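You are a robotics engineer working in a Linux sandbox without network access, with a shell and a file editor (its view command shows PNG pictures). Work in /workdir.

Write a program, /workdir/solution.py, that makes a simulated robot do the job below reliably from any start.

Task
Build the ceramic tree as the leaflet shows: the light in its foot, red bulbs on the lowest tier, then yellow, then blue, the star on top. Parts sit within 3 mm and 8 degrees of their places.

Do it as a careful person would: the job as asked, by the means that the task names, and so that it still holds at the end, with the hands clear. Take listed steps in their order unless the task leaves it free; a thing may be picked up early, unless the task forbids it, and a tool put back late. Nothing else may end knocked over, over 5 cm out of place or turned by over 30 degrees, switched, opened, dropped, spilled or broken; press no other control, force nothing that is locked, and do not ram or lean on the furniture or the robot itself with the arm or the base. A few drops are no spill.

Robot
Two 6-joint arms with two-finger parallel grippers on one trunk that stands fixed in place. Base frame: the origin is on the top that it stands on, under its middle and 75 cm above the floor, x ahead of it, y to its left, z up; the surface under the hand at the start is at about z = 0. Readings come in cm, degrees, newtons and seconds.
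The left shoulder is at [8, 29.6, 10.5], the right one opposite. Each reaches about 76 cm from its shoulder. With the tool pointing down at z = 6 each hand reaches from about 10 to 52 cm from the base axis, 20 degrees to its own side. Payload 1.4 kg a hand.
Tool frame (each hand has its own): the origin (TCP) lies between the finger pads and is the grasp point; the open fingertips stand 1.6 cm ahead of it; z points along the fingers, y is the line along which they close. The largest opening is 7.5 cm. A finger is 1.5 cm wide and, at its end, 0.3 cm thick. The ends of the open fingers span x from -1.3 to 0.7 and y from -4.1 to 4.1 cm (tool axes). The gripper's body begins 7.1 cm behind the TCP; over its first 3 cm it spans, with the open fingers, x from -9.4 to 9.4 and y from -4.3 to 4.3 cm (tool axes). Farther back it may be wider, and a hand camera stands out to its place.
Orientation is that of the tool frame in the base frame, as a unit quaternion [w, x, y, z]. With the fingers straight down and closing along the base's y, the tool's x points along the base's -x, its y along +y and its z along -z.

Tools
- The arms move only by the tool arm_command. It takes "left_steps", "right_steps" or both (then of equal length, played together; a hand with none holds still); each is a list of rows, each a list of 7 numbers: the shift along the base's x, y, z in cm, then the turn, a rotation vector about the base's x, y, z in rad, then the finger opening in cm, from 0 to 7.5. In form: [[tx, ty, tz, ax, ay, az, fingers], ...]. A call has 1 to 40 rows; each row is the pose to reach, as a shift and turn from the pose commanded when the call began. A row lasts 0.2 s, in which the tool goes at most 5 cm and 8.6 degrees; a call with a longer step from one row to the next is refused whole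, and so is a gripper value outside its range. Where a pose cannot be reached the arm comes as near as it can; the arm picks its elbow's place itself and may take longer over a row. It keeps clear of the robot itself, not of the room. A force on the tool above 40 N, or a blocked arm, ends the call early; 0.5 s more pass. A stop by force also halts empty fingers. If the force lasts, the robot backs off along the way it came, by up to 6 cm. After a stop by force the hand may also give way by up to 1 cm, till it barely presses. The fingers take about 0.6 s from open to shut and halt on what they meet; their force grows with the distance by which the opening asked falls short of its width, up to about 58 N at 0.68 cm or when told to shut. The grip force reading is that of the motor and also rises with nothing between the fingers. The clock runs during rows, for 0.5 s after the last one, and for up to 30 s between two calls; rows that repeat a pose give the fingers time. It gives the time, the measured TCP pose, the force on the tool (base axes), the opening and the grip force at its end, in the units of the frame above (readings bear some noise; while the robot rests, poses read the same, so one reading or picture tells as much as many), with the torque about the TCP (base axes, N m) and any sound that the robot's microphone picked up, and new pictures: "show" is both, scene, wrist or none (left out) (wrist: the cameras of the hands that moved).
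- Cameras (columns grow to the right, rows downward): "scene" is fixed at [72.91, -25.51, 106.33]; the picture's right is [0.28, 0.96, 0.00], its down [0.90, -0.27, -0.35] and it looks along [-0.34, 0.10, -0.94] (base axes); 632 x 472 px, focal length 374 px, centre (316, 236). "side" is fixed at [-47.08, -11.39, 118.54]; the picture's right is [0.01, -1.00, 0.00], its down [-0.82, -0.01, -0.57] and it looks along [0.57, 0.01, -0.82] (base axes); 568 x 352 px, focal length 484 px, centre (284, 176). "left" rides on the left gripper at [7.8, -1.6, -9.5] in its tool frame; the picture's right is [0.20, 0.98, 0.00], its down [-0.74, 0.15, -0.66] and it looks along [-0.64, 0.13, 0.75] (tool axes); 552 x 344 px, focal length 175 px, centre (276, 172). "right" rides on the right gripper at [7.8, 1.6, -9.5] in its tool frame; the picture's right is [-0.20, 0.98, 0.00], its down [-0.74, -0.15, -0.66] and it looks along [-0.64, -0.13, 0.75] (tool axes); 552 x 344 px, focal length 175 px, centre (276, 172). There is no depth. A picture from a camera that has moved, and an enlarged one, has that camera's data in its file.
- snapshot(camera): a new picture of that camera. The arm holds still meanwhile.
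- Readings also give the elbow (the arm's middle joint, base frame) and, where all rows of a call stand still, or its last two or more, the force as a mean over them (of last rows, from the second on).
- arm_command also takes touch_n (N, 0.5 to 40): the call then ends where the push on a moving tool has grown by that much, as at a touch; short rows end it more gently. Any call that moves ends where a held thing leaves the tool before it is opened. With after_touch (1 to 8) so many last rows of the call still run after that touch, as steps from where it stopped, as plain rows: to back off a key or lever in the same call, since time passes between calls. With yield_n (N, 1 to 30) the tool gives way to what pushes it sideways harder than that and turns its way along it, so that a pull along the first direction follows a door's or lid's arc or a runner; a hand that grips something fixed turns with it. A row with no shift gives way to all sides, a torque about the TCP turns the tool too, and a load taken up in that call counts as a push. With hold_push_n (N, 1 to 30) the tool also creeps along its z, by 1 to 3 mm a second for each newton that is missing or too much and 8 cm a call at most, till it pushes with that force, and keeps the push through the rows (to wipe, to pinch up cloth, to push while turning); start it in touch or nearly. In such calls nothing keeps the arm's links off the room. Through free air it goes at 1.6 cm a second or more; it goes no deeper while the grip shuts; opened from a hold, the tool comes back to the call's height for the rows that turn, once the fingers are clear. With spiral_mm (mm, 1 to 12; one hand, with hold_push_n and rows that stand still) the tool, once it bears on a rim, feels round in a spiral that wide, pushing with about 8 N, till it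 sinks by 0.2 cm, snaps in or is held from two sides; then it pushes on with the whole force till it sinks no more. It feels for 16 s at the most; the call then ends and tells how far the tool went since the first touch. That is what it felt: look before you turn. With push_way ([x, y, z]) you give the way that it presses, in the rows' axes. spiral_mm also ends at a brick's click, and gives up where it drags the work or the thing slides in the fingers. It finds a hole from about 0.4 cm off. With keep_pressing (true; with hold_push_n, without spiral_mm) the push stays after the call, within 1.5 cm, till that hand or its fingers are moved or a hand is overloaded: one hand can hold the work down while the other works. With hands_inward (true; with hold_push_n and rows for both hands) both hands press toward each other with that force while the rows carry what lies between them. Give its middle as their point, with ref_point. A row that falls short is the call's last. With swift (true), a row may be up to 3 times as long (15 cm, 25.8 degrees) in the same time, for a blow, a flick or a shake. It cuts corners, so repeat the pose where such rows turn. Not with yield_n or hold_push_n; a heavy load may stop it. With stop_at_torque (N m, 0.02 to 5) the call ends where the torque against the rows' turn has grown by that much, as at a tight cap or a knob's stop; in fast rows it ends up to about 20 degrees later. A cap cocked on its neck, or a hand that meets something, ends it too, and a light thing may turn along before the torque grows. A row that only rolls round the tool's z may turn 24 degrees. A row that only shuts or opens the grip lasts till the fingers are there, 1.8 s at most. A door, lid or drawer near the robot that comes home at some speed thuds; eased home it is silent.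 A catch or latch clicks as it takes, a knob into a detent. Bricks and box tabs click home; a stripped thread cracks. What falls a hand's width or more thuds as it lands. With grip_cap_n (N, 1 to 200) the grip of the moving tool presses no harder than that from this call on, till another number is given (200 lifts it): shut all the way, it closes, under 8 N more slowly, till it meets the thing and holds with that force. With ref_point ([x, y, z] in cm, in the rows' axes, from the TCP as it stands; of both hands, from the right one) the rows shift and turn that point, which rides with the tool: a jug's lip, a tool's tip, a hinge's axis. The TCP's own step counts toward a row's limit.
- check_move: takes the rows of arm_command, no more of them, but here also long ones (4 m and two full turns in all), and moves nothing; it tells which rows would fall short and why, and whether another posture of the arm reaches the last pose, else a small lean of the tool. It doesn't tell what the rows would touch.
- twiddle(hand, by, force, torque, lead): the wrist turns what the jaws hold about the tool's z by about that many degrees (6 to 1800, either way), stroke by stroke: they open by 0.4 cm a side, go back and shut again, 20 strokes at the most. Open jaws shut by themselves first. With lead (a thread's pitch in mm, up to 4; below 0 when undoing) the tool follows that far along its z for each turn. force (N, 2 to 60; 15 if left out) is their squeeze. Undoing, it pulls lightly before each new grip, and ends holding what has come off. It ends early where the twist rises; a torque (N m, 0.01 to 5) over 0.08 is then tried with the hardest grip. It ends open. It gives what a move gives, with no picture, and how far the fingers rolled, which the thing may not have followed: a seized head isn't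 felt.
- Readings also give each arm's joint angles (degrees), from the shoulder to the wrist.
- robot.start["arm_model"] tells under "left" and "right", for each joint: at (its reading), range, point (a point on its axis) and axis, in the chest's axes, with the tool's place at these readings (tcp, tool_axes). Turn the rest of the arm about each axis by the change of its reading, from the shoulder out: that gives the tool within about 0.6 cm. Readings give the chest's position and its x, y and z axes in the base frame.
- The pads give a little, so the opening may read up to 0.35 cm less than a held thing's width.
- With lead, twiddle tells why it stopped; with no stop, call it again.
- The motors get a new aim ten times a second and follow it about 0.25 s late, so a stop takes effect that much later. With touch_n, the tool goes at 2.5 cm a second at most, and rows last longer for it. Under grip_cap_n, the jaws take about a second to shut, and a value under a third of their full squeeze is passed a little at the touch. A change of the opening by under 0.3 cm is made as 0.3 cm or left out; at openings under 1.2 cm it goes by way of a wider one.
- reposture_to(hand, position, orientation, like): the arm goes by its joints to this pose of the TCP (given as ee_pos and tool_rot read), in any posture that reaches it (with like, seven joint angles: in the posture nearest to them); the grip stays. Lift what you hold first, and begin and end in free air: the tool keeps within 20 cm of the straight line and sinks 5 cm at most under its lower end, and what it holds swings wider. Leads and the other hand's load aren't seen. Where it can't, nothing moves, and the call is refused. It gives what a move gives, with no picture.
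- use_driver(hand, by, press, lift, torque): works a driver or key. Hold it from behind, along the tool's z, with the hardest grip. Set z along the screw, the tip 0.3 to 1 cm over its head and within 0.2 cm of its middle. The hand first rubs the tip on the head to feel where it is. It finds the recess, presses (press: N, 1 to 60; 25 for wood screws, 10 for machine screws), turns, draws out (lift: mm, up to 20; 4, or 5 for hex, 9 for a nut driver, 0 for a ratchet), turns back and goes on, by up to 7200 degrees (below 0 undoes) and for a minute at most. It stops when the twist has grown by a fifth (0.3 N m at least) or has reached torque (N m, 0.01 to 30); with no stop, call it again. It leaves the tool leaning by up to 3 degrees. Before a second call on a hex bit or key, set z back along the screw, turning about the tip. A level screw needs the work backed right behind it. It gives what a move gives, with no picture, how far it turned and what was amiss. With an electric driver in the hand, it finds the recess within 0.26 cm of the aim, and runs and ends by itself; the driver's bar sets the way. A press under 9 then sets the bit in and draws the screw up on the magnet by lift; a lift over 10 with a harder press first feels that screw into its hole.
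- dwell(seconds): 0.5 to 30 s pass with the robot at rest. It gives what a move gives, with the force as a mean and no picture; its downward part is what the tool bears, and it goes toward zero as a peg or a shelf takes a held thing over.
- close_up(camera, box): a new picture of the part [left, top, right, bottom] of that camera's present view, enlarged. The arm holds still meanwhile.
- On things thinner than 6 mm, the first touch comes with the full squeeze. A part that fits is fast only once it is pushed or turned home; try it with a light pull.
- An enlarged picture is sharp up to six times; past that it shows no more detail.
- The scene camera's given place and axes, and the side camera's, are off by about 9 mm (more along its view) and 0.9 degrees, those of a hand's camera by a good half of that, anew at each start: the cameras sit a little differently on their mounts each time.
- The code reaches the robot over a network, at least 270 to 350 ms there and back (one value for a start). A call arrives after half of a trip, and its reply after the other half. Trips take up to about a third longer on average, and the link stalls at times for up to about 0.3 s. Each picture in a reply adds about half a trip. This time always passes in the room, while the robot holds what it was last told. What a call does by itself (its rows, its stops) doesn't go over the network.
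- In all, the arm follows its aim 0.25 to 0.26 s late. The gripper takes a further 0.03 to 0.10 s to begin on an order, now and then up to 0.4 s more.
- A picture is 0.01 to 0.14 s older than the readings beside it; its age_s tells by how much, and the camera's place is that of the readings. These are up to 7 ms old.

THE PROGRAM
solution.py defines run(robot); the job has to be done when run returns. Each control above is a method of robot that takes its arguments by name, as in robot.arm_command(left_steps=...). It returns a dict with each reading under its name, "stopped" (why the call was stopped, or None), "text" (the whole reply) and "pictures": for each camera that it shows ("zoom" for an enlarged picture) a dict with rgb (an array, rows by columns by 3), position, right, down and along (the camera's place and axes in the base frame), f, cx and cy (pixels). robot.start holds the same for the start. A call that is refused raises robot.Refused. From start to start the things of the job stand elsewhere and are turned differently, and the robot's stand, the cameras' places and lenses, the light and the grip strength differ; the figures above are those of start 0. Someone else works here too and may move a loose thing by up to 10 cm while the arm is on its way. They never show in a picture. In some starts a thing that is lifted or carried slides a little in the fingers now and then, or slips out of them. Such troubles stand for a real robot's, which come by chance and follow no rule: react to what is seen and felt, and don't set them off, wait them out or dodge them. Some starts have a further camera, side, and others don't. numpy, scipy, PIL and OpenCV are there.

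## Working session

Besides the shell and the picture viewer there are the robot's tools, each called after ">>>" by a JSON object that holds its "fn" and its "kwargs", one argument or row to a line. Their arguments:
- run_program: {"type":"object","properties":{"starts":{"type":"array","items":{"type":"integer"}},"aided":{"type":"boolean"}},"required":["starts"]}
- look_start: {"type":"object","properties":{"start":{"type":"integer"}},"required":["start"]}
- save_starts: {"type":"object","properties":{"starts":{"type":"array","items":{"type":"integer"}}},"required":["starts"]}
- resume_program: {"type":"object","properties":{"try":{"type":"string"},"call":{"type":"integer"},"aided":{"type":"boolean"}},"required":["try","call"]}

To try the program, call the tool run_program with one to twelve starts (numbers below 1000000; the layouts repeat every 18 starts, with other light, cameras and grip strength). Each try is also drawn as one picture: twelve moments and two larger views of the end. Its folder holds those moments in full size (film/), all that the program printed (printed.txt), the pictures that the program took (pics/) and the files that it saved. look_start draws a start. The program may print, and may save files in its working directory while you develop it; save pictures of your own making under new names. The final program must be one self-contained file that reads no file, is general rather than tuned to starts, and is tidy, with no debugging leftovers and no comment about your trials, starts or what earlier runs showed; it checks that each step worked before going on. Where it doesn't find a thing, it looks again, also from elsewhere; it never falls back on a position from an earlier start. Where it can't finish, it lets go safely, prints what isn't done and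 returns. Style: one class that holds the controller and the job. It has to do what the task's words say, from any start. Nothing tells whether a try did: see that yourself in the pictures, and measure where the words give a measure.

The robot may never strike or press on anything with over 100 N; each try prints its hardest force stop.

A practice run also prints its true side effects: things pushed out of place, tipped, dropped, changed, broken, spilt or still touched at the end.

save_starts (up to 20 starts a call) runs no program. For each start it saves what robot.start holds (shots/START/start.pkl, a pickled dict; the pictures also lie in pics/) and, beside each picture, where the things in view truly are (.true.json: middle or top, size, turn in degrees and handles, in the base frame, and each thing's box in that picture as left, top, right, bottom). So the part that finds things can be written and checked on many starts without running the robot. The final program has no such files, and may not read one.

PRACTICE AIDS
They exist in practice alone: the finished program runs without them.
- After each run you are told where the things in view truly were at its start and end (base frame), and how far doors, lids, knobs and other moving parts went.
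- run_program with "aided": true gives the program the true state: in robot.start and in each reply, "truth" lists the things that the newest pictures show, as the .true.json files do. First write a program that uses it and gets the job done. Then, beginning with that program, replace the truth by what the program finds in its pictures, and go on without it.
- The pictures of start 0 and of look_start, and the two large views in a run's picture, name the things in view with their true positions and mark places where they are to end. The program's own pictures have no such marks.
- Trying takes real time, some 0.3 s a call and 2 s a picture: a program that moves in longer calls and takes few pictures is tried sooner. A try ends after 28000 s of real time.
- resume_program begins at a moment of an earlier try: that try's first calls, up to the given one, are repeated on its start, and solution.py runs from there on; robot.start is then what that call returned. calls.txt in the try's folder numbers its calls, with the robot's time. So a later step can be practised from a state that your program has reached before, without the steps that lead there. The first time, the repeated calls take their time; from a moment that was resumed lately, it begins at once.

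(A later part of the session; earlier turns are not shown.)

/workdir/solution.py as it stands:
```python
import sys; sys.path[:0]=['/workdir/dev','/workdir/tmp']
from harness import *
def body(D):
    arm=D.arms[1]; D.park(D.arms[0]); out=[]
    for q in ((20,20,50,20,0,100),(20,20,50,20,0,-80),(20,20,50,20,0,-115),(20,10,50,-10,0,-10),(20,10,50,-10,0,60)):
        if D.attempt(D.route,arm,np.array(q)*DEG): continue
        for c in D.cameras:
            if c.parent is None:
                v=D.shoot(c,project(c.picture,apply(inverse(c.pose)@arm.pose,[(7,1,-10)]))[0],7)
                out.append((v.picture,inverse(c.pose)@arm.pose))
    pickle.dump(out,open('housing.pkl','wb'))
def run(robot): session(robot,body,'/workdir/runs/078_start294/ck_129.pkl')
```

```bash
cd /workdir; cat dev/p9_job.py dev/p5_motion.py
```

```text
    # ------------------------------------------------------------ the job

    def refind(self, thing):
        """Seeks a host that is not where it was; a bare one is forgotten and found like any other part."""
        root = self.root(thing)
        if not any(guest.seat is not None for guest in self.guests(root)):
            return self.lose(root)
        for double in [other for other in self.things if other.kind == root.kind and other is not root]:
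            self.forget(double)
        self.loosen(root, self.resting_spread(root, 4.0, 30))
        for arm in self.arms:
            self.park(arm)
        for view in self.close_ups(self.top_of(thing), 2.5):
            self.locate(view, thing)
        self.inspect(thing)

    def empty_seats(self, kind, host_kind):
        host = self.one(host_kind)
        taken = [guest.seat for guest in self.guests(host) if guest.kind == kind] if host else []
        return [seat for seat in range(len(MODELS[host_kind].seats[kind])) if seat not in taken]

    def undone(self):
        return [step for step in STEPS if self.empty_seats(*step)]

    def next_leg(self, kind, host):
        """The next leg of a step; a part in the hand comes first, then one that sits ill or lies on its side."""
        things = self.loose(kind)
        things = [thing for thing in things if thing.parent in self.arms] or things
        goals = [goal for seat in self.empty_seats(kind, host.kind)
                 for goal in self.stations(things[0].model, host, host.model.seats[kind][[seat]], seat)]
        pressing = [thing for thing in things if thing.parent is host or self.world(thing)[2, 2] < 0.5]
        leg = self.plan(pressing, goals) if pressing and len(things) > len(pressing) else None
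        return leg if leg and leg.cost < 4 * LEG else self.plan(things, goals)

    def advance(self, kind, host_kind):
        """Carries one part one leg of its way toward a seat of this step."""
        host = self.one(host_kind)
        for arm in self.arms:
            if arm.held and arm.held.kind != kind:
                return self.set_aside(arm)
        if host is None or not self.loose(kind):
            self.missed = kind if host else host_kind
            return self.search(self.missed)
        if host_kind == 'foot' and not any(arm.held for arm in self.arms):
            self.square_up(host)
        leg = self.resiting(host) or self.clearing(kind) or self.next_leg(kind, host)
        if leg is None or leg.cost > 2 * LEG and leg.thing.kind == kind:
            if pull := self.tugging(self.loose(kind)[0]):
                return self.tug(pull)
        leg = leg or self.making_way(kind, host)
        if leg is None:
            self.look_anew(kind)
            raise LookupError(f'no {kind} can be brought to its place')
        leg.thing.failures += 1
        if leg.arm.held is None:
            self.pick(leg.arm, leg.thing, leg.tilt)
        self.put(leg.arm, leg.station)
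        leg.thing.failures -= 1

    def bystanders(self, kind, spots):
        """The loose parts of other kinds that lie near some spots, the nearest first; none while a hand is full."""
        if any(arm.held for arm in self.arms):
            return []
        others = [(length(spots - self.world(thing)[:3, 3]).min() - thing.model.radius, thing)
                  for other in set(KIT[1:]) - {kind} for thing in self.loose(other)]
        return [thing for distance, thing in sorted(others, key=lambda pair: pair[0]) if distance < 26]

    def removal(self, thing, spots):
        """The leg that takes a part well away from some spots, or None."""
        stops, present = self.stops(thing), length(spots - self.world(thing)[:3, 3]).min()
        for stop in stops:
            distance = length(spots - (self.world(stop.host) @ stop.seats[0])[:3, 3]).min()
            stop.onward = max(0.0, 22 - distance) ** 2 / 5 if distance > present + 3 else np.inf
        return cheapest(self.legs(thing, stops)) if stops else None

    def clearing(self, kind):
        """Before a tier goes on, the leg that takes away a loose part which the grown tree would hem in, or None."""
        foot = self.one('foot')
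        for other in self.bystanders(kind, foot.pose[None, :3, 3]) if kind.endswith('tier') else ():
            present = self.first_grips(other).min()
            foot.solids = foot.model.solids + GROWN_TREE
            hemmed = self.first_grips(other).min() > present + LEG
            foot.solids = foot.model.solids
            if hemmed and other.failures < 2 and (leg := self.removal(other, foot.pose[None, :3, 3])):
                return leg
        return None

    def making_way(self, kind, host):
        """The leg that takes away a loose part which keeps those of a kind from their seats, or None."""
        spots = np.array([self.world(thing)[:3, 3] for thing in self.loose(kind) + [host]])
        for other in self.bystanders(kind, spots)[:5]:
            self.things.remove(other)
            blocks = self.next_leg(kind, host) or self.tugging(self.loose(kind)[0])
            self.things.append(other)
            if blocks and (leg := self.removal(other, spots)):
                return leg
        return None

    def look_anew(self, kind):
        """Forgets the loose parts of a kind and looks at their places from close by, in case they were misread."""
        for thing in [thing for thing in self.loose(kind) if thing.parent not in self.arms]:
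            point = self.top_of(thing)
            arm = self.visit(point, (20, 26, 34))
            self.lose(thing)
            if arm:
                self.look(arm, [], [point], 3 + 2 * thing.model.radius)

    def resiting(self, foot):
        """The leg that takes a bare foot from an unhandy place to one where the hands get all around the tree."""
        if foot.parent or self.guests(foot) or foot.failures > 1 or any(arm.held for arm in self.arms):
            return None
        present = self.unhandiness(foot.pose[:2, 3]).min()
        if present < LEG:
            return None
        stops = self.stops(foot)
        for stop in stops:
            unhandiness = self.unhandiness(stop.seats[0, :2, 3]).min()
            stop.onward = unhandiness if unhandiness < present - LEG / 2 else np.inf
        return cheapest(self.legs(foot, stops))

    def recover(self):
        """Gets the hands free after a step that went wrong; a part that keeps failing may have been misread."""
        for arm in self.arms:
            if self.has_lost(arm):
                self.lose(arm.held)
                self.release(arm, 3.0)
            if self.clearances(arm, arm.joints[None], arm.width, arm.held).min() < 2:
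                self.lift(arm, 4)
        for thing in [thing for thing in self.things if thing.parent is None and thing.failures > 3]:
            self.lose(thing)

    def audit(self):
        """Looks the finished tree over; a bulb or the star that is gone from it has to be put in again."""
        pegs = [(thing, thing.sightings) for thing in self.things if thing.model.pegged and thing.seat is not None]
        for arm in self.arms:
            self.park(arm)
        for view in self.close_ups(self.top_of(self.one('medium tier')), 4):
            self.study(view)
        for thing, sightings in pegs:
            if thing.sightings == sightings and self.inspect(thing) is False:
                self.lose(thing)

    def attempt(self, step, *arguments):
        """Runs a step; gives the trouble that has cut it short, or None."""
        try:
            step(*arguments)
        except (RuntimeError, LookupError, ValueError, self.robot.Refused) as trouble:
            print(f'Trouble: {trouble}.')
            return trouble
        return None

    def work_through(self):
        """Does the steps that are left, recovering from mishaps as long as there is some progress."""
        patience = PATIENCE
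        while self.undone() and patience > 0:
            seated = sum(thing.seat is not None for thing in self.things)
            trouble = self.attempt(self.advance, *self.undone()[0])
            if trouble:
                self.attempt(self.recover)
            patience -= 8 if isinstance(trouble, LookupError) else 2 if trouble else 1
            if sum(thing.seat is not None for thing in self.things) > seated:
                patience = PATIENCE

    def set_aside(self, arm):
        """Puts what a hand still holds in a free place."""
        stops = self.stops(arm.held)
        costs = [self.seatings(arm, stop).min() for stop in stops]
        if not np.isfinite(costs).any():
            raise LookupError(f'there is no place for the {arm.held.kind}')
        self.put(arm, stops[np.argmin(costs)])

    def set_down(self, arm):
        """Lowers what a hand still holds straight down till it touches, and lets it go there."""
        drop = self.outline_points(arm.held)[:, 2].min() + 0.3
        self.attempt(lambda: self.follow(arm, self.line(arm, shift(z=-drop) @ arm.pose, 0.5), False, touch_n=8))
        self.lose(arm.held)
        self.release(arm, arm.width + GAPE)
        self.lift(arm, 5)

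    def build(self):
        """The whole job; it ends with the hands empty and clear, and tells what is left undone."""
        self.attempt(self.explore)
        self.work_through()
        if not self.undone():
            self.attempt(self.audit)
            self.work_through()
        for arm in self.arms:
            for way in (self.set_aside, self.set_down):
                if arm.held:
                    self.attempt(way, arm)
            self.attempt(self.park, arm)
        for kind, host_kind in self.undone():
            print(f'Not done: {len(self.empty_seats(kind, host_kind))} x {kind} on the {host_kind}.')
        if not self.undone():
            print('The tree is built.')


def run(robot):
    TreeBuilder(robot).build()

    # ------------------------------------------------------------ moving

    def send(self, arm, rows, **options):
        """Plays rows of commanded joint angles."""
        rows = np.vstack([spaced(arm.mount, np.array([arm.command, rows[0]]), 1.2, 6.5 * DEG)[1:-1], rows])
        for chunk in np.array_split(rows, 1 + (len(rows) - 1) // 24):
            start, poses = tool_pose(arm.mount, arm.command), tool_pose(arm.mount, chunk)
            turns = Rotation.from_matrix(poses[:, :3, :3] @ start[:3, :3].T).as_rotvec()
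            steps = np.c_[poses[:, :3, 3] - start[:3, 3], turns, np.full(len(chunk), arm.opening)]
            reply = self.robot.arm_command(**{arm.name + '_steps': steps.tolist()}, **options)
            self.read(arm, reply)
            short = 'out of reach' in reply['text'] and length(arm.told[:3, 3] - poses[-1, :3, 3]) > 0.7
            arm.command = chunk[-1]
            if short or reply['stopped']:
                arm.command, arm.sag, arm.lead = arm.reading, np.zeros(6), 0.0
            if short:
                arm.barred.append(rows[-1])
                raise RuntimeError(f'the {arm.name} arm falls short')
            if reply['stopped']:
                raise RuntimeError(f"the {arm.name} arm was stopped: {reply['stopped']}")
            if self.has_lost(arm):
                raise RuntimeError(f'the {arm.held.kind} has slipped out')

    @staticmethod
    def has_lost(arm):
        return arm.held is not None and arm.width < 0.5 * arm.held.model.width

    @staticmethod
    def burden(arm):
        return arm.held.model.weight if arm.held else 0.0

    def follow(self, arm, path, free=True, **options):
        """Drives an arm through rows of true joint angles, leading each joint for its friction and the load.

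        What a move through free air falls short by is allowed for in the moves that follow.
        """
        aims = path + arm.reading - arm.joints
        busy = np.ptp(aims, axis=0) > 0.05 * DEG
        ways = np.sign(np.diff(aims, axis=0))
        rows = np.where(busy, aims + JOINT_LAG * np.vstack([ways[0], ways]), arm.command - arm.lead)
        leads = give(arm.base, path, self.burden(arm))
        arm.lead = leads[-1]
        self.send(arm, rows + leads, **options)
        miss = (arm.reading - aims[-1]) * busy * free
        allowance = miss * (0.9 - 0.4 / (1 + (miss / (0.2 * DEG)) ** 2))
        before, after = tool_pose(arm.mount, np.array([arm.command, arm.command + allowance]))
        arm.command = arm.command + allowance
        arm.sag = arm.sag + np.r_[twist_of(inverse(before) @ after)[:3], after[:3, 3] - before[:3, 3]]

    def line(self, arm, goal, step):
        """Rows of true joint angles that take the tool straight to a pose."""
        twist = twist_of(inverse(arm.pose) @ goal)
        path = solve_joints(arm.base, np.array([arm.pose @ motion(twist * share) for share in np.arange(7) / 6]))
        if joint_margin(path[-1] - arm.errors[:6]) < -0.5 * DEG:
            raise RuntimeError(f"a pose is out of the {arm.name} arm's reach")
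        return spaced(arm.base, path, step, 6.5 * DEG)

    def slide(self, arm, goal, step=1.2, free=True):
        self.follow(arm, self.line(arm, goal, step), free)

    def alight(self, arm, goal):
        """Comes down on a pose with every joint on the move, so that friction acts alike each time."""
        end, above = solve_joints(arm.base, np.array([goal, shift(z=0.8) @ goal]))
        back = np.where(above - end > 1e-6, 1, -1) * np.clip(abs(above - end), 1.3 * JOINT_LAG, 4 * DEG)
        lead_in = self.line(arm, tool_pose(arm.base, end + 0.95 * back), 1.2)
        self.follow(arm, np.vstack([lead_in, end + np.outer((1, 0.66, 0.33, 0), back)]))

    def highest(self, arm, pose, height):
        """A pose raised by up to that height, as far as the arm can follow."""
        poses = shift(z=np.linspace(0, height, 13)) @ pose
        reached = joint_margin(solve_joints(arm.base, poses) - arm.errors[:6]) > DEG
        return poses[np.cumprod(reached[1:]).sum()]

    def lift(self, arm, height):
        self.slide(arm, self.highest(arm, arm.pose, height))

    def grip(self, arm, force):
        arm.opening, arm.sag = 0.0, np.zeros(6)
        self.send(arm, arm.command[None], grip_cap_n=force)

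    @staticmethod
    def relax(arm):
        """Stops allowing for what the moves have fallen short by, once the cause of that is gone."""
        told = shift(*-arm.sag[3:]) @ tool_pose(arm.mount, arm.command) @ motion(-arm.sag * (1, 1, 1, 0, 0, 0))
        arm.command, arm.sag = solve_joints(arm.mount, told), np.zeros(6)

    def release(self, arm, opening):
        """Opens the fingers and takes the strain off the joints, so that the hand stays where it is."""
        if arm.held:
            self.relax(arm)
        arm.opening, arm.held, arm.lead = min(opening, 7.5), None, 0.0
        self.send(arm, arm.reading[None])

    def clearances(self, arm, joints, opening, load=None):
        """For each row of joint angles the gap to the table, to the robot and to each thing, up to 4 cm."""
        frames = links(arm.base, joints)
        balls = hand_balls(opening, arm.camera.given[:3, 3])
        if load:
            filling = part_balls(load.model)
            balls = np.vstack([balls, np.c_[apply(load.pose, filling[:, :3]), filling[:, 3]]])
        hand, limbs = apply(frames[:, 6], balls[:, :3]), limb_balls(frames)
        centres, radii = np.concatenate([hand, limbs], 1), np.r_[balls[:, 3], np.full(limbs.shape[1], 5.5)]
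        other = self.arms[arm is self.arms[0]]
        parked = links(other.base, other.rest)
        obstacles = [(self.world(thing), thing.solids) for thing in self.things if thing is not arm.held]
        obstacles += [(np.eye(4), KEEP_OUT), (parked[0], PLINTH), *zip(parked, LIMBS), (parked[6], other.solids)]
        return np.array([(centres[..., 2] - radii).min(1)]
                        + [gaps(hand, balls[:, 3] + 2.2 - 1.4 * k, frames[:, k], LIMBS[k], 4) for k in (0, 1)]
                        + [gaps(centres, radii, pose, solids, 4) for pose, solids in obstacles])

    def strain(self, arm, poses, opening, focus=None, rise=0.0, room=0.0, weight=0.0, load=None):
        """What tool poses cost: much near joint limits and things or with the focus hidden, endless if impossible."""
        joints = solve_joints(arm.base, np.stack([poses, shift(z=rise) @ poses]))
        readings = joints - arm.errors[:6]
        leeway = np.minimum(readings - JOINT_RANGE[0], JOINT_RANGE[1] - readings).min(0)
        lenses = apply(poses, [arm.camera.pose[:3, 3]])[..., 0, :]
        possible = (leeway.min(-1) > 1.5 * DEG) & (lenses[..., 2] > 1)
        bent = abs(give(arm.base, joints[0], weight)).max(-1) / MOST_GIVE
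        possible &= bent < 0.9
        for barred in arm.barred:
            possible &= (abs(readings - barred).max(-1) > 12 * DEG).all(0)
        cost = np.full(possible.shape, np.inf)
        if possible.any():
            gap = np.minimum(self.clearances(arm, joints[0][possible], opening, load) - room, 3)
            cost[possible] = ((8 * DEG / leeway[possible]).sum(1) + 1.5 * (1 - poses[possible][:, 2, 2] ** 2)
                              + 4 * bent[possible] ** 2
                              + np.where(gap > 0.03, 0.6 / (abs(gap) + 0.1) - 0.6 / 3.1, np.inf).sum(0))
            if focus is not None:
                scene = [(self.world(thing), thing.solids) for thing in self.things if thing is not arm.held]
                for point in focus + 0.7 * turn(2, TURNS[::8])[:, :3, 0]:
                    rays = lenses[possible] - point
                    cost[possible] += 3 * (cast(point, rays, scene + [(np.eye(4), STAND)])[0] < length(rays))
        return cost

    def travel(self, arm, goal, opening=None):
        """Takes the tool to a pose by the shortest free route, with the other arm parked."""
        self.park(self.arms[arm is self.arms[0]])
        self.route(arm, solve_joints(arm.base, goal), opening)

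    def route(self, arm, goal, opening=None):
        """Drives an arm to some joint angles by the shortest free path; where none is roomy, a tighter one will do."""
        opening = arm.opening if opening is None else opening
        width = arm.width if arm.held else max(opening, arm.width)
        ends = np.array([arm.joints, goal])
        at_ends = self.clearances(arm, ends, width, arm.held)
        ample = np.r_[7.0, 1.0, 1.0, np.full(len(at_ends) - 3, min(3.5, 2.0 + self.doubt(None, arm)))][:, None]
        for share, detours in ((1.0, 0), (0.6, 4), (0.3, 8)):
            for path in self.paths(arm, ends, detours):
                joints = spaced(arm.base, path, 1.5, 7 * DEG)
                gained = 0.25 * share * np.arange(len(joints))
                needed = np.minimum(share * ample, np.minimum(at_ends[:, :1] + gained, at_ends[:, 1:] + gained[::-1]))
                bearable = abs(give(arm.base, joints, self.burden(arm))).max() < MOST_GIVE * (1.25 - 0.25 * share)
                if bearable and (self.clearances(arm, joints, width, arm.held) > needed - 0.4).all():
                    arm.opening = opening
                    if arm.held:
                        self.loosen(arm.held, slack(arm.held.model, 0.7, 0.02))
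                    return self.follow(arm, spaced(arm.base, path, 2.6 if arm.held else 3.6, 6.5 * DEG))
        raise RuntimeError(f'the {arm.name} arm has no free route')

    def paths(self, arm, ends, detours):
        """Paths between two postures by way of raised ones and of so many chance ones, the shortest first."""
        lifts = np.array([(0, 0, 0, 0, 0, 0), (0, -7, 0, 0, 0, 0), (0, -15, -3, 0, 0, 0), (0, -30, -5, 0, 0, 0),
                          (0, -5, -6, 11, 0, 0), (0, -10, -12, 22, 0, 0)])
        lifts = np.vstack([lifts, lifts[2] + self.dice.normal(size=(detours, 6)) * (12, 8, 12, 12, 12, 20)]) * DEG
        folded = np.array([0, -20, 95, 60, 0, 0]) * DEG
        limits = JOINT_RANGE + arm.errors[:6] + [[DEG], [-DEG]]
        vias = [np.clip([*(end + lifts), folded + end * (1, 0, 0, 0, 0, 1)], *limits) for end in ends]
        paths = [np.array([ends[0], first, second, ends[1]]) for first in vias[0] for second in vias[1]]
        return sorted(paths, key=lambda path: length(np.diff(path, axis=0) * (3, 3, 2, 1, 1, 1)).sum())

    def park(self, arm):
        """Raises a hand out of the other's way."""
        if abs(arm.joints - arm.rest).max() > 10 * DEG:
            self.route(arm, arm.rest)

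    def choose_rest(self, arm):
        swings = np.arange(-40, 41, 10) * DEG
        postures = np.outer(swings, np.eye(6)[0]) + np.array([0, -25, 75, 65, 0, 0]) * DEG
        room = np.minimum(self.clearances(arm, postures, 7.5)[3:].min(0), 3.9)
        arm.rest = postures[(room + 0.5 * swings * np.sign(arm.base[1, 3])).argmax()]

    def viewpoints(self, arm, target, distances):
        """Tool poses from which the hand's camera has a point in the free half of its view, with their costs."""
        camera = arm.camera
        ray = camera.pose[:3, :3] @ unproject(camera.picture, (camera.picture['cx'], 0.55 * camera.picture['cy']))
        ahead = camera.pose[:3, 3] + np.outer(distances, ray / length(ray))
        attitudes = attitude(TURNS[:, None], np.arange(0, 51, 12.5) * DEG).reshape(-1, 1, 4, 4)
        poses = (shift(*target) @ attitudes @ shift(*-ahead.T)).reshape(-1, 4, 4)
        cost = self.strain(arm, poses, 7.5, target, room=2.5) + 0.08 * np.tile(distances, len(attitudes))
        return poses, np.where(poses[:, 2, 3] > 10, cost, np.inf)
```

```bash
cd /workdir; cat dev/p2_things.py; cat tmp/t4.py tmp/t6.py
```

```text
def square_turn(picture, pose, scene):
    """By how much the foot's square spigot is turned from a pose; None where the picture doesn't tell.

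    For each turn the faint slopes of brightness are summed along the top, the base and the corner of each side.
    """
    scale, yaws = picture['f'] / length(pose[:3, 3]), np.arange(240) * 1.5 * DEG
    if scale < 7:
        return None
    edges = np.linspace([(2.2, -1.9, 5.52), (2.28, -2, 4), (2.23, 2.23, 4.1)],
                        [(2.2, 1.9, 5.52), (2.28, 2, 4), (2.23, 2.23, 5.3)], 17, axis=1)
    points = apply(pose @ turn(2, yaws), edges.reshape(-1, 3)).reshape(-1, 3)
    pixels = project(picture, points).reshape(len(yaws), 3, -1, 2)
    shown = in_frame(picture, pixels, 3) & (cast(np.zeros(3), points, scene)[0] > length(points)).reshape(-1, 3, 17)
    facing = turn(2, yaws)[:, :3, 0] @ inverse(pose)[:3, 3] > 2.28
    shown[:, 1:] &= np.c_[facing, facing | np.roll(facing, -60)][..., None]
    spans = pixels[:, :, -1:] - pixels[:, :, :1]
    along = spans / length(spans)[..., None]
    across = along[..., ::-1] * (1, -1)
    shade = cv2.GaussianBlur(np.log(np.float32(picture['rgb']).sum(2) + 30), (0, 0), max(0.6, 0.035 * scale))
    slopes = np.stack(np.gradient(shade)[::-1], -1) * max(1, scale / 20)
    slopes, best = np.float32(slopes / (length(slopes)[..., None] + 0.03)), 0
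    for offset in np.linspace(-0.12, 0.12, 7) * scale:
        met = sample(slopes, (pixels + offset * across).reshape(-1, 17, 2)).reshape(pixels.shape) * shown[..., None]
        best = np.maximum(best, abs((met * across).sum(-1).mean(-1)) - abs((met * along).sum(-1)).mean(-1))
    score = (best ** 2 * length(spans)[..., 0] / scale).reshape(4, -1, 3).sum((0, 2))
    angle = yaws[score.argmax()]
    rivals = abs(wrap(yaws[:len(score)] - angle, QUARTER)) > 12.5 * DEG
    return wrap(angle, QUARTER) if score.max() > max(1, 2 * score[rivals].max()) else None


def colour_masks(rgb):
    """Where each of the parts' colours shows."""
    red, green, blue = cv2.split(cv2.GaussianBlur(rgb.astype(np.float32), (0, 0), 0.7))
    return {'green': (green > 1.06 * red + 2) & (green > blue),
            'white': (blue > 0.78 * red) & (blue > 100) & (red > 0.95 * green),
            'yellow': (blue < 0.45 * green) & (green > 0.62 * red) & (red > 80),
            'red': (red > 1.75 * green) & (red > 75),
            'blue': (blue > 1.25 * red + 4) & (blue > 1.1 * green + 4)}


def white_balance(rgb):
    """Gains that give the table's wood its usual colour."""
    pixels = rgb.reshape(-1, 3)[::7].astype(float)
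    wood = pixels[(pixels[:, 0] > 1.12 * pixels[:, 1]) & (pixels[:, 0] > 1.5 * pixels[:, 2]) & (pixels[:, 0] > 80)]
    return (190, 158, 111) / np.median(wood, 0) if len(wood) > 500 else np.ones(3)


def blobs(mask):
    """The convex outlines of a mask's patches, largest first."""
    closed = cv2.morphologyEx(mask.astype(np.uint8), cv2.MORPH_CLOSE, np.ones((3, 3)))
    _, labels, stats, _ = cv2.connectedComponentsWithStats(closed)
    for label in 1 + np.argsort(-stats[1:, 4])[:40]:
        left, top, width, height, area = stats[label]
        if area >= 14:
            inside = np.argwhere(labels[top:top + height, left:left + width] == label)[:, ::-1] + (left, top)
            yield hull_of((hull_of(inside)[:, None] + [(0, 0.5), (1, 0.5), (0.5, 0), (0.5, 1)]).reshape(-1, 2))


def hull_of(pixels):
    return cv2.convexHull(np.float32(pixels))[:, 0]


def middle_of(hull):
    moments = cv2.moments(hull)
    return np.float32([moments['m10'], moments['m01']]) / max(moments['m00'], 1e-9)


def likeness(first, second):
    """The overlap of two convex outlines laid middle on middle, from 0 to 1."""
    common = cv2.intersectConvexConvex(first - middle_of(first), second - middle_of(second))[0]
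    return common / (cv2.contourArea(first) + cv2.contourArea(second) - common)


# ---------------------------------------------------------------- the things

SPIGOT, SOCKET_TOP, PEG, BOARD_TOP = 1.6, 1.76, 1.07, 1.7
WALL, TABLE_DEPTH = 21.0, 80.0
GAPE = 1.6
QUARTER = np.pi / 2
TURNS = np.arange(24) * np.pi / 12
LYING = turn(2, TURNS) @ shift(z=0.6) @ turn(1, QUARTER) @ shift(z=-1.8)


def model(solids, colour=None, **traits):
    """A kind of thing.  Traits of a part: the height of the fingertips on it (grip), its width
    and the force there, how deep it goes into its seat, the turn after which it looks the same
    (period), how many such turns have to be tried till it fits (keys), the poses in which it is
    found (rests) and those in which it is put on the table (lays).  Its bulk is the size of the
    marks by which it is known in a picture."""
    corners = np.vstack([piece.corners for piece in solids])
    tinted = [piece.corners for piece in solids if piece.paint in (colour, 'crease' if colour == 'green' else 'grey')]
    traits = {'weight': 0.0, 'period': 0, 'keys': 1, 'parting': GAPE, 'pegged': False, 'seats': {},
              'rests': shift()[None], 'lays': traits.get('rests', shift()[None]), **traits}
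    radius = length(corners[:, :2]).max()
    return SimpleNamespace(solids=solids, corners=corners, colour=colour, tinted=np.vstack(tinted) if colour else None,
                           height=corners[:, 2].max(), radius=radius, bulk=radius if colour else 0.3, **traits)


def spigot(half, foot, paint='crease'):
    top = foot + SPIGOT
    return [lathe([(half, foot), (half, top - 0.25), (half - 0.25, top)], paint, 0.05, sides=4),
            disc(half + 0.03, top - 0.28, paint, 0.05, sides=4)]


def tier(profile, half, ring, phase, weight, bulb_kind, next_kind):
    top = profile[-1][1]
    places = ring * np.c_[np.cos(phase + TURNS[::6]), np.sin(phase + TURNS[::6])]
    solids = [lathe([(profile[0][0] - 0.35, 0)] + profile, 'green', 0.1)] + spigot(half, top)
    for at in places:
        solids += [lathe([(0.772, 0.26), (0.772, SOCKET_TOP - 0.04), (0.73, SOCKET_TOP - 0.01)], 'white', at=at),
                   disc(0.286, SOCKET_TOP, 'dark', at=at)]
    return model(solids, 'green', grip=top + 0.45, width=2 * half, force=40, weight=weight, depth=SPIGOT,
                 period=QUARTER, rests=turn(2, TURNS[:6]), sockets=np.c_[places, np.zeros(4)],
                 seats={bulb_kind: shift(*places.T, SOCKET_TOP - PEG), next_kind: shift(z=[top])})


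def tip():
    """The tree's tip.  Its sixteen boughs don't tell which way the square socket beneath them is turned."""
    bough = [(middle + r * np.cos(a), r * np.sin(a), z) for a in TURNS[::2]
             for middle, r, z in ((2.5, 0.45, 0), (2.52, 0.51, 0.5), (1.82, 0.4, 1.8))]
    solids = [solid(apply(turn(2, k * QUARTER / 4), bough), 'green', 0.03) for k in range(16)]
    solids += [lathe([(2.5, 0), (1.9, 1.8)]), lathe([(2.18, 1.9), (1.16, 3.47)], 'green', 0.05),
               lathe([(0.875, 3.47), (0.875, 5.02), (0.8, 5.1)], 'crease'), disc(0.31, 5.11, 'dark')]
    return model(solids, 'green', grip=4.05, width=1.78, force=30, depth=SPIGOT, period=QUARTER / 4, keys=4,
                 seats={'star': shift(z=[4.1])})


def peg(colour):
    return lathe([(0.157, 0), (0.239, 0.17), (0.239, PEG)], colour)


def bulb(colour):
    return model([peg(colour), lathe([(0.59, PEG), (0.6, 2.25), (0.475, 2.85), (0.097, 3.7)], colour, 0.03)], colour,
                 grip=PEG + 0.55, width=1.2, force=20, depth=PEG, parting=0.6, pegged=True,
                 rests=np.concatenate([shift()[None], LYING]), lays=LYING)


def star(plane):
    solids = [peg('yellow'), lathe([(0.52, 1.0), (0.52, 2.5)], 'yellow')]
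    for angle in np.arange(5) * 72 * DEG:
        kite = [(r * np.sin(angle + side), 3.09 + r * np.cos(angle + side))
                for r, side in ((0, 0), (1.99, 0), (0.93, -36 * DEG), (0.93, 36 * DEG))]
        solids.append(solid(apply(plane, [(x, y, z) for x, z in kite for y in (-0.39, 0.39)]), 'yellow', 0.03))
    return model(solids, 'yellow', grip=2.65, width=0.8, force=20, depth=1.0, period=np.pi, pegged=True,
                 rests=shift(z=BOARD_TOP - 1.0) @ turn(2, TURNS[:12]), lays=[])


def fallen(part, leans, slants, **traits):
    """A part as it lies after a fall, leaning by some degrees; laid down at a small slant, it gets up by itself."""
    rests, lays = (np.concatenate([turn(2, turns) @ shift(z=-apply(pose, part.corners)[:, 2].min()) @ pose
                                   for pose in turn(1, np.array(angles) * DEG)])
                   for angles, turns in ((leans, TURNS), (slants, TURNS[::2])))
    return SimpleNamespace(**{**vars(part), 'rests': rests, 'lays': lays, **traits})


def board():
    """The peg board; the star's hole is its origin."""
    holes = np.array([(0, 0)] + list(itertools.product(4.6 + 3.7 * np.arange(4), (-3.7, 0, 3.7))))
    return model([box((-2.6, 18.3), (-5.7, 5.7), (0, BOARD_TOP))]
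                 + [disc(0.29, BOARD_TOP + 0.01, 'dark', 0.03, at=at) for at in holes], holes=holes)


def leaflet():
    """The leaning sheet with its green drawings, and the wall behind it."""
    sheet = turn(1, 32 * DEG)
    drawings = np.array([(-5.2, 22.5, 2.1), (-15.1, 21.2, 2.0), (15.1, 13.0, 2.3), (5.0, 12.4, 2.0), (-5.1, 11.8, 2.2),
                         (-15.1, 11.2, 2.0), (15.1, 2.8, 1.9), (-5.1, 4.2, 2.2), (-15.2, 4.5, 3.3)])
    face = apply(sheet, list(itertools.product([0], (-21, 21), (0, 29.7))))
    solids = [solid(np.vstack([face, [(17, -21, 0), (17, 21, 0)]])), box((WALL, 60), (-200, 200), (0, 200))]
    solids += [solid(apply(sheet @ shift(-0.05, y, z) @ turn(1, QUARTER), disc(r, 0, None).corners), 'green', 0.3)
               for y, z, r in drawings]
    paper = list(itertools.product([0], (-19.7, -10.3, 0, 10.3, 19.7), (2.5, 12, 21))) + [(0, 5, 6.5), (0, 5, 24.5)]
    return model(solids, green=apply(sheet, np.c_[np.zeros(9), drawings[:, :2]]), white=apply(sheet, paper),
                 neither=np.vstack([apply(sheet, [(0, 15, 22)]), [(-2, y, 0) for y in range(-18, 19, 9)]]))


MODELS = {
    'foot': model([lathe([(6.62, 0), (6.62, 1.18)]), lathe([(6.62, 1.18), (4.3, 2.15)], 'white'),
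                   lathe([(4.3, 2.15), (3.9, 4.0)], 'dark'), disc(3.9, 4.01, 'crease', 0.05),
                   disc(1.58, 5.61, 'crease', 0.05)] + spigot(2.28, 4.0, None), 'white',
                  grip=4.45, width=4.56, force=50, weight=10.0, depth=0, period=QUARTER, rests=turn(2, TURNS[:6:2]),
                  seats={'light': shift(z=[4.4]), 'large tier': shift(z=[4.0])}),
    'light': model([lathe([(1.5, 0), (1.5, 2.08)], 'grey'), disc(1.5, 2.09, 'crease'),
                    lathe([(0.8, 2.08), (0.65, 2.27), (0.1, 2.6)], 'yellow', 0.05)], 'white',
                   grip=1.55, width=3.0, force=25, depth=1.2),
    'large tier': tier([(6.87, 0.36), (5.92, 2.0), (4.42, 4.4)], 1.79, 7.19, QUARTER / 2, 3.5,
                       'red bulb', 'medium tier'),
    'medium tier': tier([(5.49, 0.28), (4.76, 1.8), (3.41, 4.0)], 1.39, 5.79, 0, 2.1,
                        'yellow bulb', 'small tier'),
    'small tier': tier([(4.19, 0.25), (3.52, 1.8), (2.51, 3.6)], 1.03, 4.49, QUARTER / 2, 1.1,
                       'blue bulb', 'tip'),
    'tip': tip(),
    'red bulb': bulb('red'), 'yellow bulb': bulb('yellow'), 'blue bulb': bulb('blue'),
    'star': star(shift()), 'board': board(), 'leaflet': leaflet()}

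# A fallen tip shows its plain underside; a star stands on two points, or lies flat and is gripped by two.
PLAIN_TIP = [lathe([(2.87, 0), (2.95, 0.5), (1.1, 3.47)], 'green', 0.1), lathe([(0.875, 3.4), (0.875, 5.1)], 'green')]
FALLEN = [('light', fallen(MODELS['light'], [90, 180], [35, 90])),
          ('small tier', fallen(MODELS['small tier'], [128], [50])),
          ('tip', fallen(MODELS['tip'], [115], [47], solids=PLAIN_TIP)),
          ('star', fallen(MODELS['star'], [72, 144], [72])),
          ('star', fallen(star(turn(2, QUARTER)), [90], [90], width=3.7, grip=3.1))]

GROWN_TREE = [lathe([(7.9, 4), (7.9, 8.4), (5.2, 16.8), (2.0, 25)], sides=12)]

# The leaflet's steps: which kind of part goes onto which.
STEPS = [(guest, host) for host in MODELS for guest in MODELS[host].seats]
KIT = ['foot'] + [guest for guest, host in STEPS for _ in MODELS[host].seats[guest]]


# ---------------------------------------------------------------- the robot's shape

# A finger by stations along it: z, x of its front and back edge, thickness.
FINGER = np.array([(1.21, 0.74, -0.28, 0.28), (1.0, 0.72, -0.55, 0.32), (-0.05, 0.7, -1.7, 0.53),
                   (-1.44, 0.74, -2.84, 0.76), (-5.4, 0.73, -6.04, 2.42)])
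PINCH = np.array([0.15, 0.0, 0.8])
GRIPPER = [box((-9.4, 0.8), (-4.6, 4.6), (-8.5, -5.4)), rod((-4.4, 0, -9), (-4.4, 0, -19), 3.6)]
LIMBS = [[lathe([(5.0, 0), (5.0, 14)], sides=8)], [rod((0, 0, 0), (0, 0, UPPER_ARM), 4.2)],
         [rod((0, 0, 0), (4, 0, FOREARM_RISE), 4.2), rod((4, 0, FOREARM_RISE), (FOREARM, 0, FOREARM_RISE), 3.8)],
         [rod((0, 0, 0), (WRIST, 0, 0), 4.5)]]
STAND = [lathe([(4.8, 0), (4.8, 5.5)], sides=12), rod((0, 0, 5), (-19, 0, 59), 2.8),
         rod((-16, -4, 68), (-16, 4, 68), 7.0)] + [box((2.4, 9.6), (y - 10, y + 10), (0, 0.6)) for y in (-30, 30)]

# The arms keep this far from the stand and from each other's base.
KEEP_OUT = STAND + [lathe([(6.0, 0), (6.0, 7.5)], sides=12), rod((0, 0, 5), (-19, 0, 59), 4.0)]
PLINTH = [lathe([(11.5, 0), (11.5, 12)], sides=12)]


def fingers(opening):
    return [solid([(x, side * (opening / 2 + y), z) for z, front, back, thickness in stations
                   for x in (front, back) for y in (0.028 - 0.043 * z, thickness)], 'finger', blur)
            for side in (-1, 1) for stations, blur in ((FINGER[:4], 0.02), (FINGER[3:], 0.05))]


def hand_balls(opening, lens):
    """Balls (x, y, z, radius) that cover the hand, the bulky parts with some room to spare."""
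    finger = [(0.6, 1.07, 0.14), (-0.2, 1.07, 0.14), (0.55, 0.55, 0.2), (-0.85, 0.5, 0.2), (0.45, -0.05, 0.27),
              (-1.45, -0.1, 0.27), (0.35, -1.44, 0.4), (-1.05, -1.44, 0.4), (-2.45, -1.44, 0.4), (0.1, -3.0, 0.8),
              (-1.7, -3.2, 0.8), (-3.5, -3.2, 0.8), (-0.2, -4.8, 1.2), (-2.6, -4.8, 1.2), (-5.0, -4.9, 1.2)]
    return np.array([(x, side * (opening / 2 + r), z, r) for x, z, r in finger for side in (-1, 1)]
                    + [(x, y, -7.0, 2.1) for x in (-7.9, -4.4, -0.7) for y in (-3.2, 0, 3.2)]
                    + [(-4.4, 0, z, 4.6) for z in (-10.5, -14, -18)]
                    + [(*(lens + (1.25, 0, -2.4)), 1.6)] + [(x, lens[1] * x / 8, -12.4, 1.2) for x in (2, 4.5, 7)])


def limb_balls(frames):
    """Centres of balls of 5.5 cm radius along the upper arm, the forearm, the wrist and its motor."""
    return np.concatenate([apply(frames[:, 1], np.outer((12, 19, UPPER_ARM), Z)),
                           apply(frames[:, 2], [(x, 0, FOREARM_RISE) for x in (4, 11, 18, FOREARM)]),
                           apply(frames[:, 4], np.outer((0, 4.5), Z))], 1)


def part_balls(part):
    """Balls that fill a part, in its own frame."""
    radius = min(part.radius, 1.2)
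    reach = part.radius - radius
    rings = [(r * np.cos(a), r * np.sin(a), radius, radius)
             for r, angles in ((reach, TURNS[::2]), (reach / 2, TURNS[::4])) if r > 0.5 for a in angles]
    return np.array(rings + [(0, 0, z, radius) for z in (radius, part.height - radius)])


def gaps(centres, radii, pose, solids, horizon):
    """For each row of balls the least gap to some solids, up to the horizon."""
    local = apply(inverse(pose), centres)
    least = np.full(local.shape[:-1], float(horizon))
    for piece in solids:
        rough = length(local - piece.centre) - piece.radius - radii
        near = rough < least
        if near.any():
            exact = (local[near] @ piece.planes[:, :3].T + piece.planes[:, 3]).max(1) - radii[near.nonzero()[-1]]
            least[near] = np.minimum(least[near], np.maximum(rough[near], exact))
    return least.min(-1)


def grasp(part, pose, tilt):
    """The tool's poses on a part at some poses, tilted from the part's axis about the line along which it closes."""
    tips = np.array([(x, 0, z) for z, *edges, _ in FINGER[:3] for x in edges])
    hold = attitude(0, tilt) @ shift(*-PINCH)
    tool = pose @ shift(z=part.grip - apply(hold, tips)[..., 2].min(-1)) @ hold
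    floor = np.maximum(apply(pose, part.corners)[..., 2].min(-1), 0) + 0.25
    return shift(z=np.maximum(floor - apply(tool, tips)[..., 2].min(-1), 0)) @ tool
import sys,re; sys.path.insert(0,'/workdir/dev')
from ck import *
for run,n,kind in (('65:185',308,'medium'),('65:185',326,'medium'),('65:185',340,'medium'),('65:185',368,'medium'),('65:185',408,'medium'),('67:275',155,'medium'),('64:167',106,'large'),('64:167',126,'large'),('64:150',117,'large'),('64:150',142,'large'),('64:150',161,'large')):
    D=ck(run,n); tier=(D.loose(kind+' tier')+[None])[0]
    if tier is None: continue
    t=time.time(); l=D.tugging(tier)
    if l is None: print(run,n,None); continue
    P=tier.pose@l.hold; b=hand_balls(l.opening,l.arm.camera.given[:3,3]); c=apply(P,b[:,:3]); y=P[:3,1]
    print(run,n,'op',l.opening,'cost %.1f'%l.cost,'stroke',l.stroke,'z',P[2,:3],'fh %.0f'%(wrap(np.arctan2(-y[0],y[1])-np.arctan2(l.away[1],l.away[0]))/DEG),'h %.2f'%(c[-4,2]-1.6),'g %.2f'%gaps(c[None],b[:,3],tier.pose,tier.solids[:1],3)[0],solve_joints(l.arm.base,P)[2].round(2)/DEG,'%.1fs'%(time.time()-t))
import sys; sys.path[:0]=['/workdir/dev','/workdir']
from tree import *
import pickle
from mont import mont
out=pickle.load(open('/workdir/runs/080_start294/housing.pkl','rb')); ims=[]
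lens=np.array([7.8,1.6,-9.5])
for p,P in out:
    im=np.ascontiguousarray((255*(p['rgb'][...,::-1]/255.)**0.6).astype(np.uint8))
    b=hand_balls(0.0,lens); c=apply(P,b[:,:3]); px=project(p,c)
    for u,r,z in list(zip(px,b[:,3],c[:,2]))[-4:]: cv2.circle(im,tuple(int(v) for v in u),int(r*p['f']/z),(255,255,0),1,cv2.LINE_AA)
    o=project(p,apply(P,lens+np.vstack([np.zeros(3),2*np.eye(3)])))
    for k,col in enumerate(((0,0,255),(0,255,0),(255,0,0))): cv2.line(im,tuple(int(v) for v in o[0]),tuple(int(v) for v in o[k+1]),col,1,cv2.LINE_AA)
    ims.append(im)
mont(ims,'/workdir/tmp/m.png',4,420)
```

```bash
cd /workdir; export OMP_NUM_THREADS=1; python3 tmp/t6.py; python3 tmp/t4.py; cat runs/071_start293/solution.py | tail -40; cat tmp/tugs.sh; cat dev/exp.sh
```

```text
65:185 308 op 0.0 cost -10.0 stroke [-2.94 -4.72 -0.  ] z [-0.63 -0.63 -0.46] fh 55 h 0.54 g 0.93 40.680003454288446 0.2s
65:185 326 op 2.4 cost 10.4 stroke [-8.62  2.44 -0.  ] z [-0.76 -0.38 -0.53] fh 22 h 0.37 g 0.06 30.939720937064457 0.4s
65:185 340 op 2.4 cost 11.9 stroke [-7.46  2.15 -0.  ] z [-0.75 -0.43 -0.51] fh 24 h 0.35 g 0.19 33.804509912718565 0.3s
65:185 368 op 2.4 cost 18.4 stroke [-8.17  2.43 -0.  ] z [-0.7  -0.54 -0.46] fh 35 h 0.41 g 0.32 32.0856365273261 0.2s
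65:185 408 op 2.4 cost 27.4 stroke [-8.63  2.62 -0.  ] z [-0.64 -0.64 -0.41] fh 38 h 0.60 g 0.59 34.37746770784939 0.1s
64:167 106 op 0.0 cost -11.0 stroke [-0.91 -8.14 -0.  ] z [-0.6  -0.53 -0.59] fh 43 h 0.69 g 0.98 45.83662361046586 0.7s
64:167 126 op 2.4 cost -0.7 stroke [-7.26 -1.21 -0.  ] z [-0.76  0.2  -0.62] fh -32 h 1.04 g 0.33 30.36676314193363 1.3s
64:150 117 op 0.0 cost -11.1 stroke [-4.52  6.83  0.  ] z [-0.71  0.47 -0.53] fh -27 h 0.54 g 0.97 38.96113006889598 0.4s
64:150 142 op 0.0 cost -11.3 stroke [-3.36  4.85  0.  ] z [-0.71  0.47 -0.53] fh -27 h 0.55 g 0.68 44.11775022507339 0.6s
64:150 161 op 2.4 cost 0.8 stroke [-9.57 -3.19 -0.  ] z [-0.78  0.26 -0.57] fh -11 h 0.52 g 0.14 36.09634109324186 1.4s
import sys; sys.path.insert(0,'/workdir/dev')
from harness import *
def body(D):
    D.attempt(D.explore)
    for k in range(6):
        if D.undone()[0][0]!='light' or (D.one('foot') and not D.resiting(D.one('foot'))): break
        if D.attempt(D.advance,*D.undone()[0]): D.attempt(D.recover)
    for kind in ('medium tier','large tier'):
        for k in range(7):
            D.checkpoint()
            if not D.loose(kind): D.attempt(D.search,kind)
            if not D.loose(kind): continue
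            t=D.loose(kind)[0]; r=D.reaches(t.pose[:2,3]).min()
            pull=D.tugging(t) if r>69 else None
            D.log('AT',kind,t.pose[:3,3],'reach %.1f'%r,'yaw %.0f'%(yaw_of(t.pose)/DEG%90),bool(pull))
            if not pull: break
            if D.attempt(D.tug,pull): D.attempt(D.recover)
def run(robot): session(robot,body)
r=$1; shift
for s in "$@"; do echo == $s; grep -E "AT |MISHAP|  tug |grip ->|PLAN tug" runs/${r}_start$s/dbg.txt | awk '/AT [lm]/{f=1} f' | sed -E 's/^ *([0-9]+) +[0-9]+ +/\1 /; s/ +/ /g; s/PLAN tug .* tier \[[^]]*\]/PLAN/; s/ tier//; s/ F \[.*//; s/tug \[[^]]*\]//' | cut -c1-90 | paste -sd'|' | sed 's/|\([0-9]* AT\)/\n\1/g' | sed -E 's/\|[0-9]+ /|/g' | cut -c1-230; done
#!/bin/bash
# exp.sh RUN START CK : stub that resumes from a checkpoint and runs body() of tmp/body.py
cd /workdir && bash dev/build.sh && { echo "import sys; sys.path[:0]=['/workdir/dev','/workdir/tmp']"; echo "from harness import *"; cat tmp/body.py; echo "def run(robot): session(robot,body,'/workdir/runs/$(printf %03d $1)_start$2/ck_$3.pkl')"; } > solution.py
```

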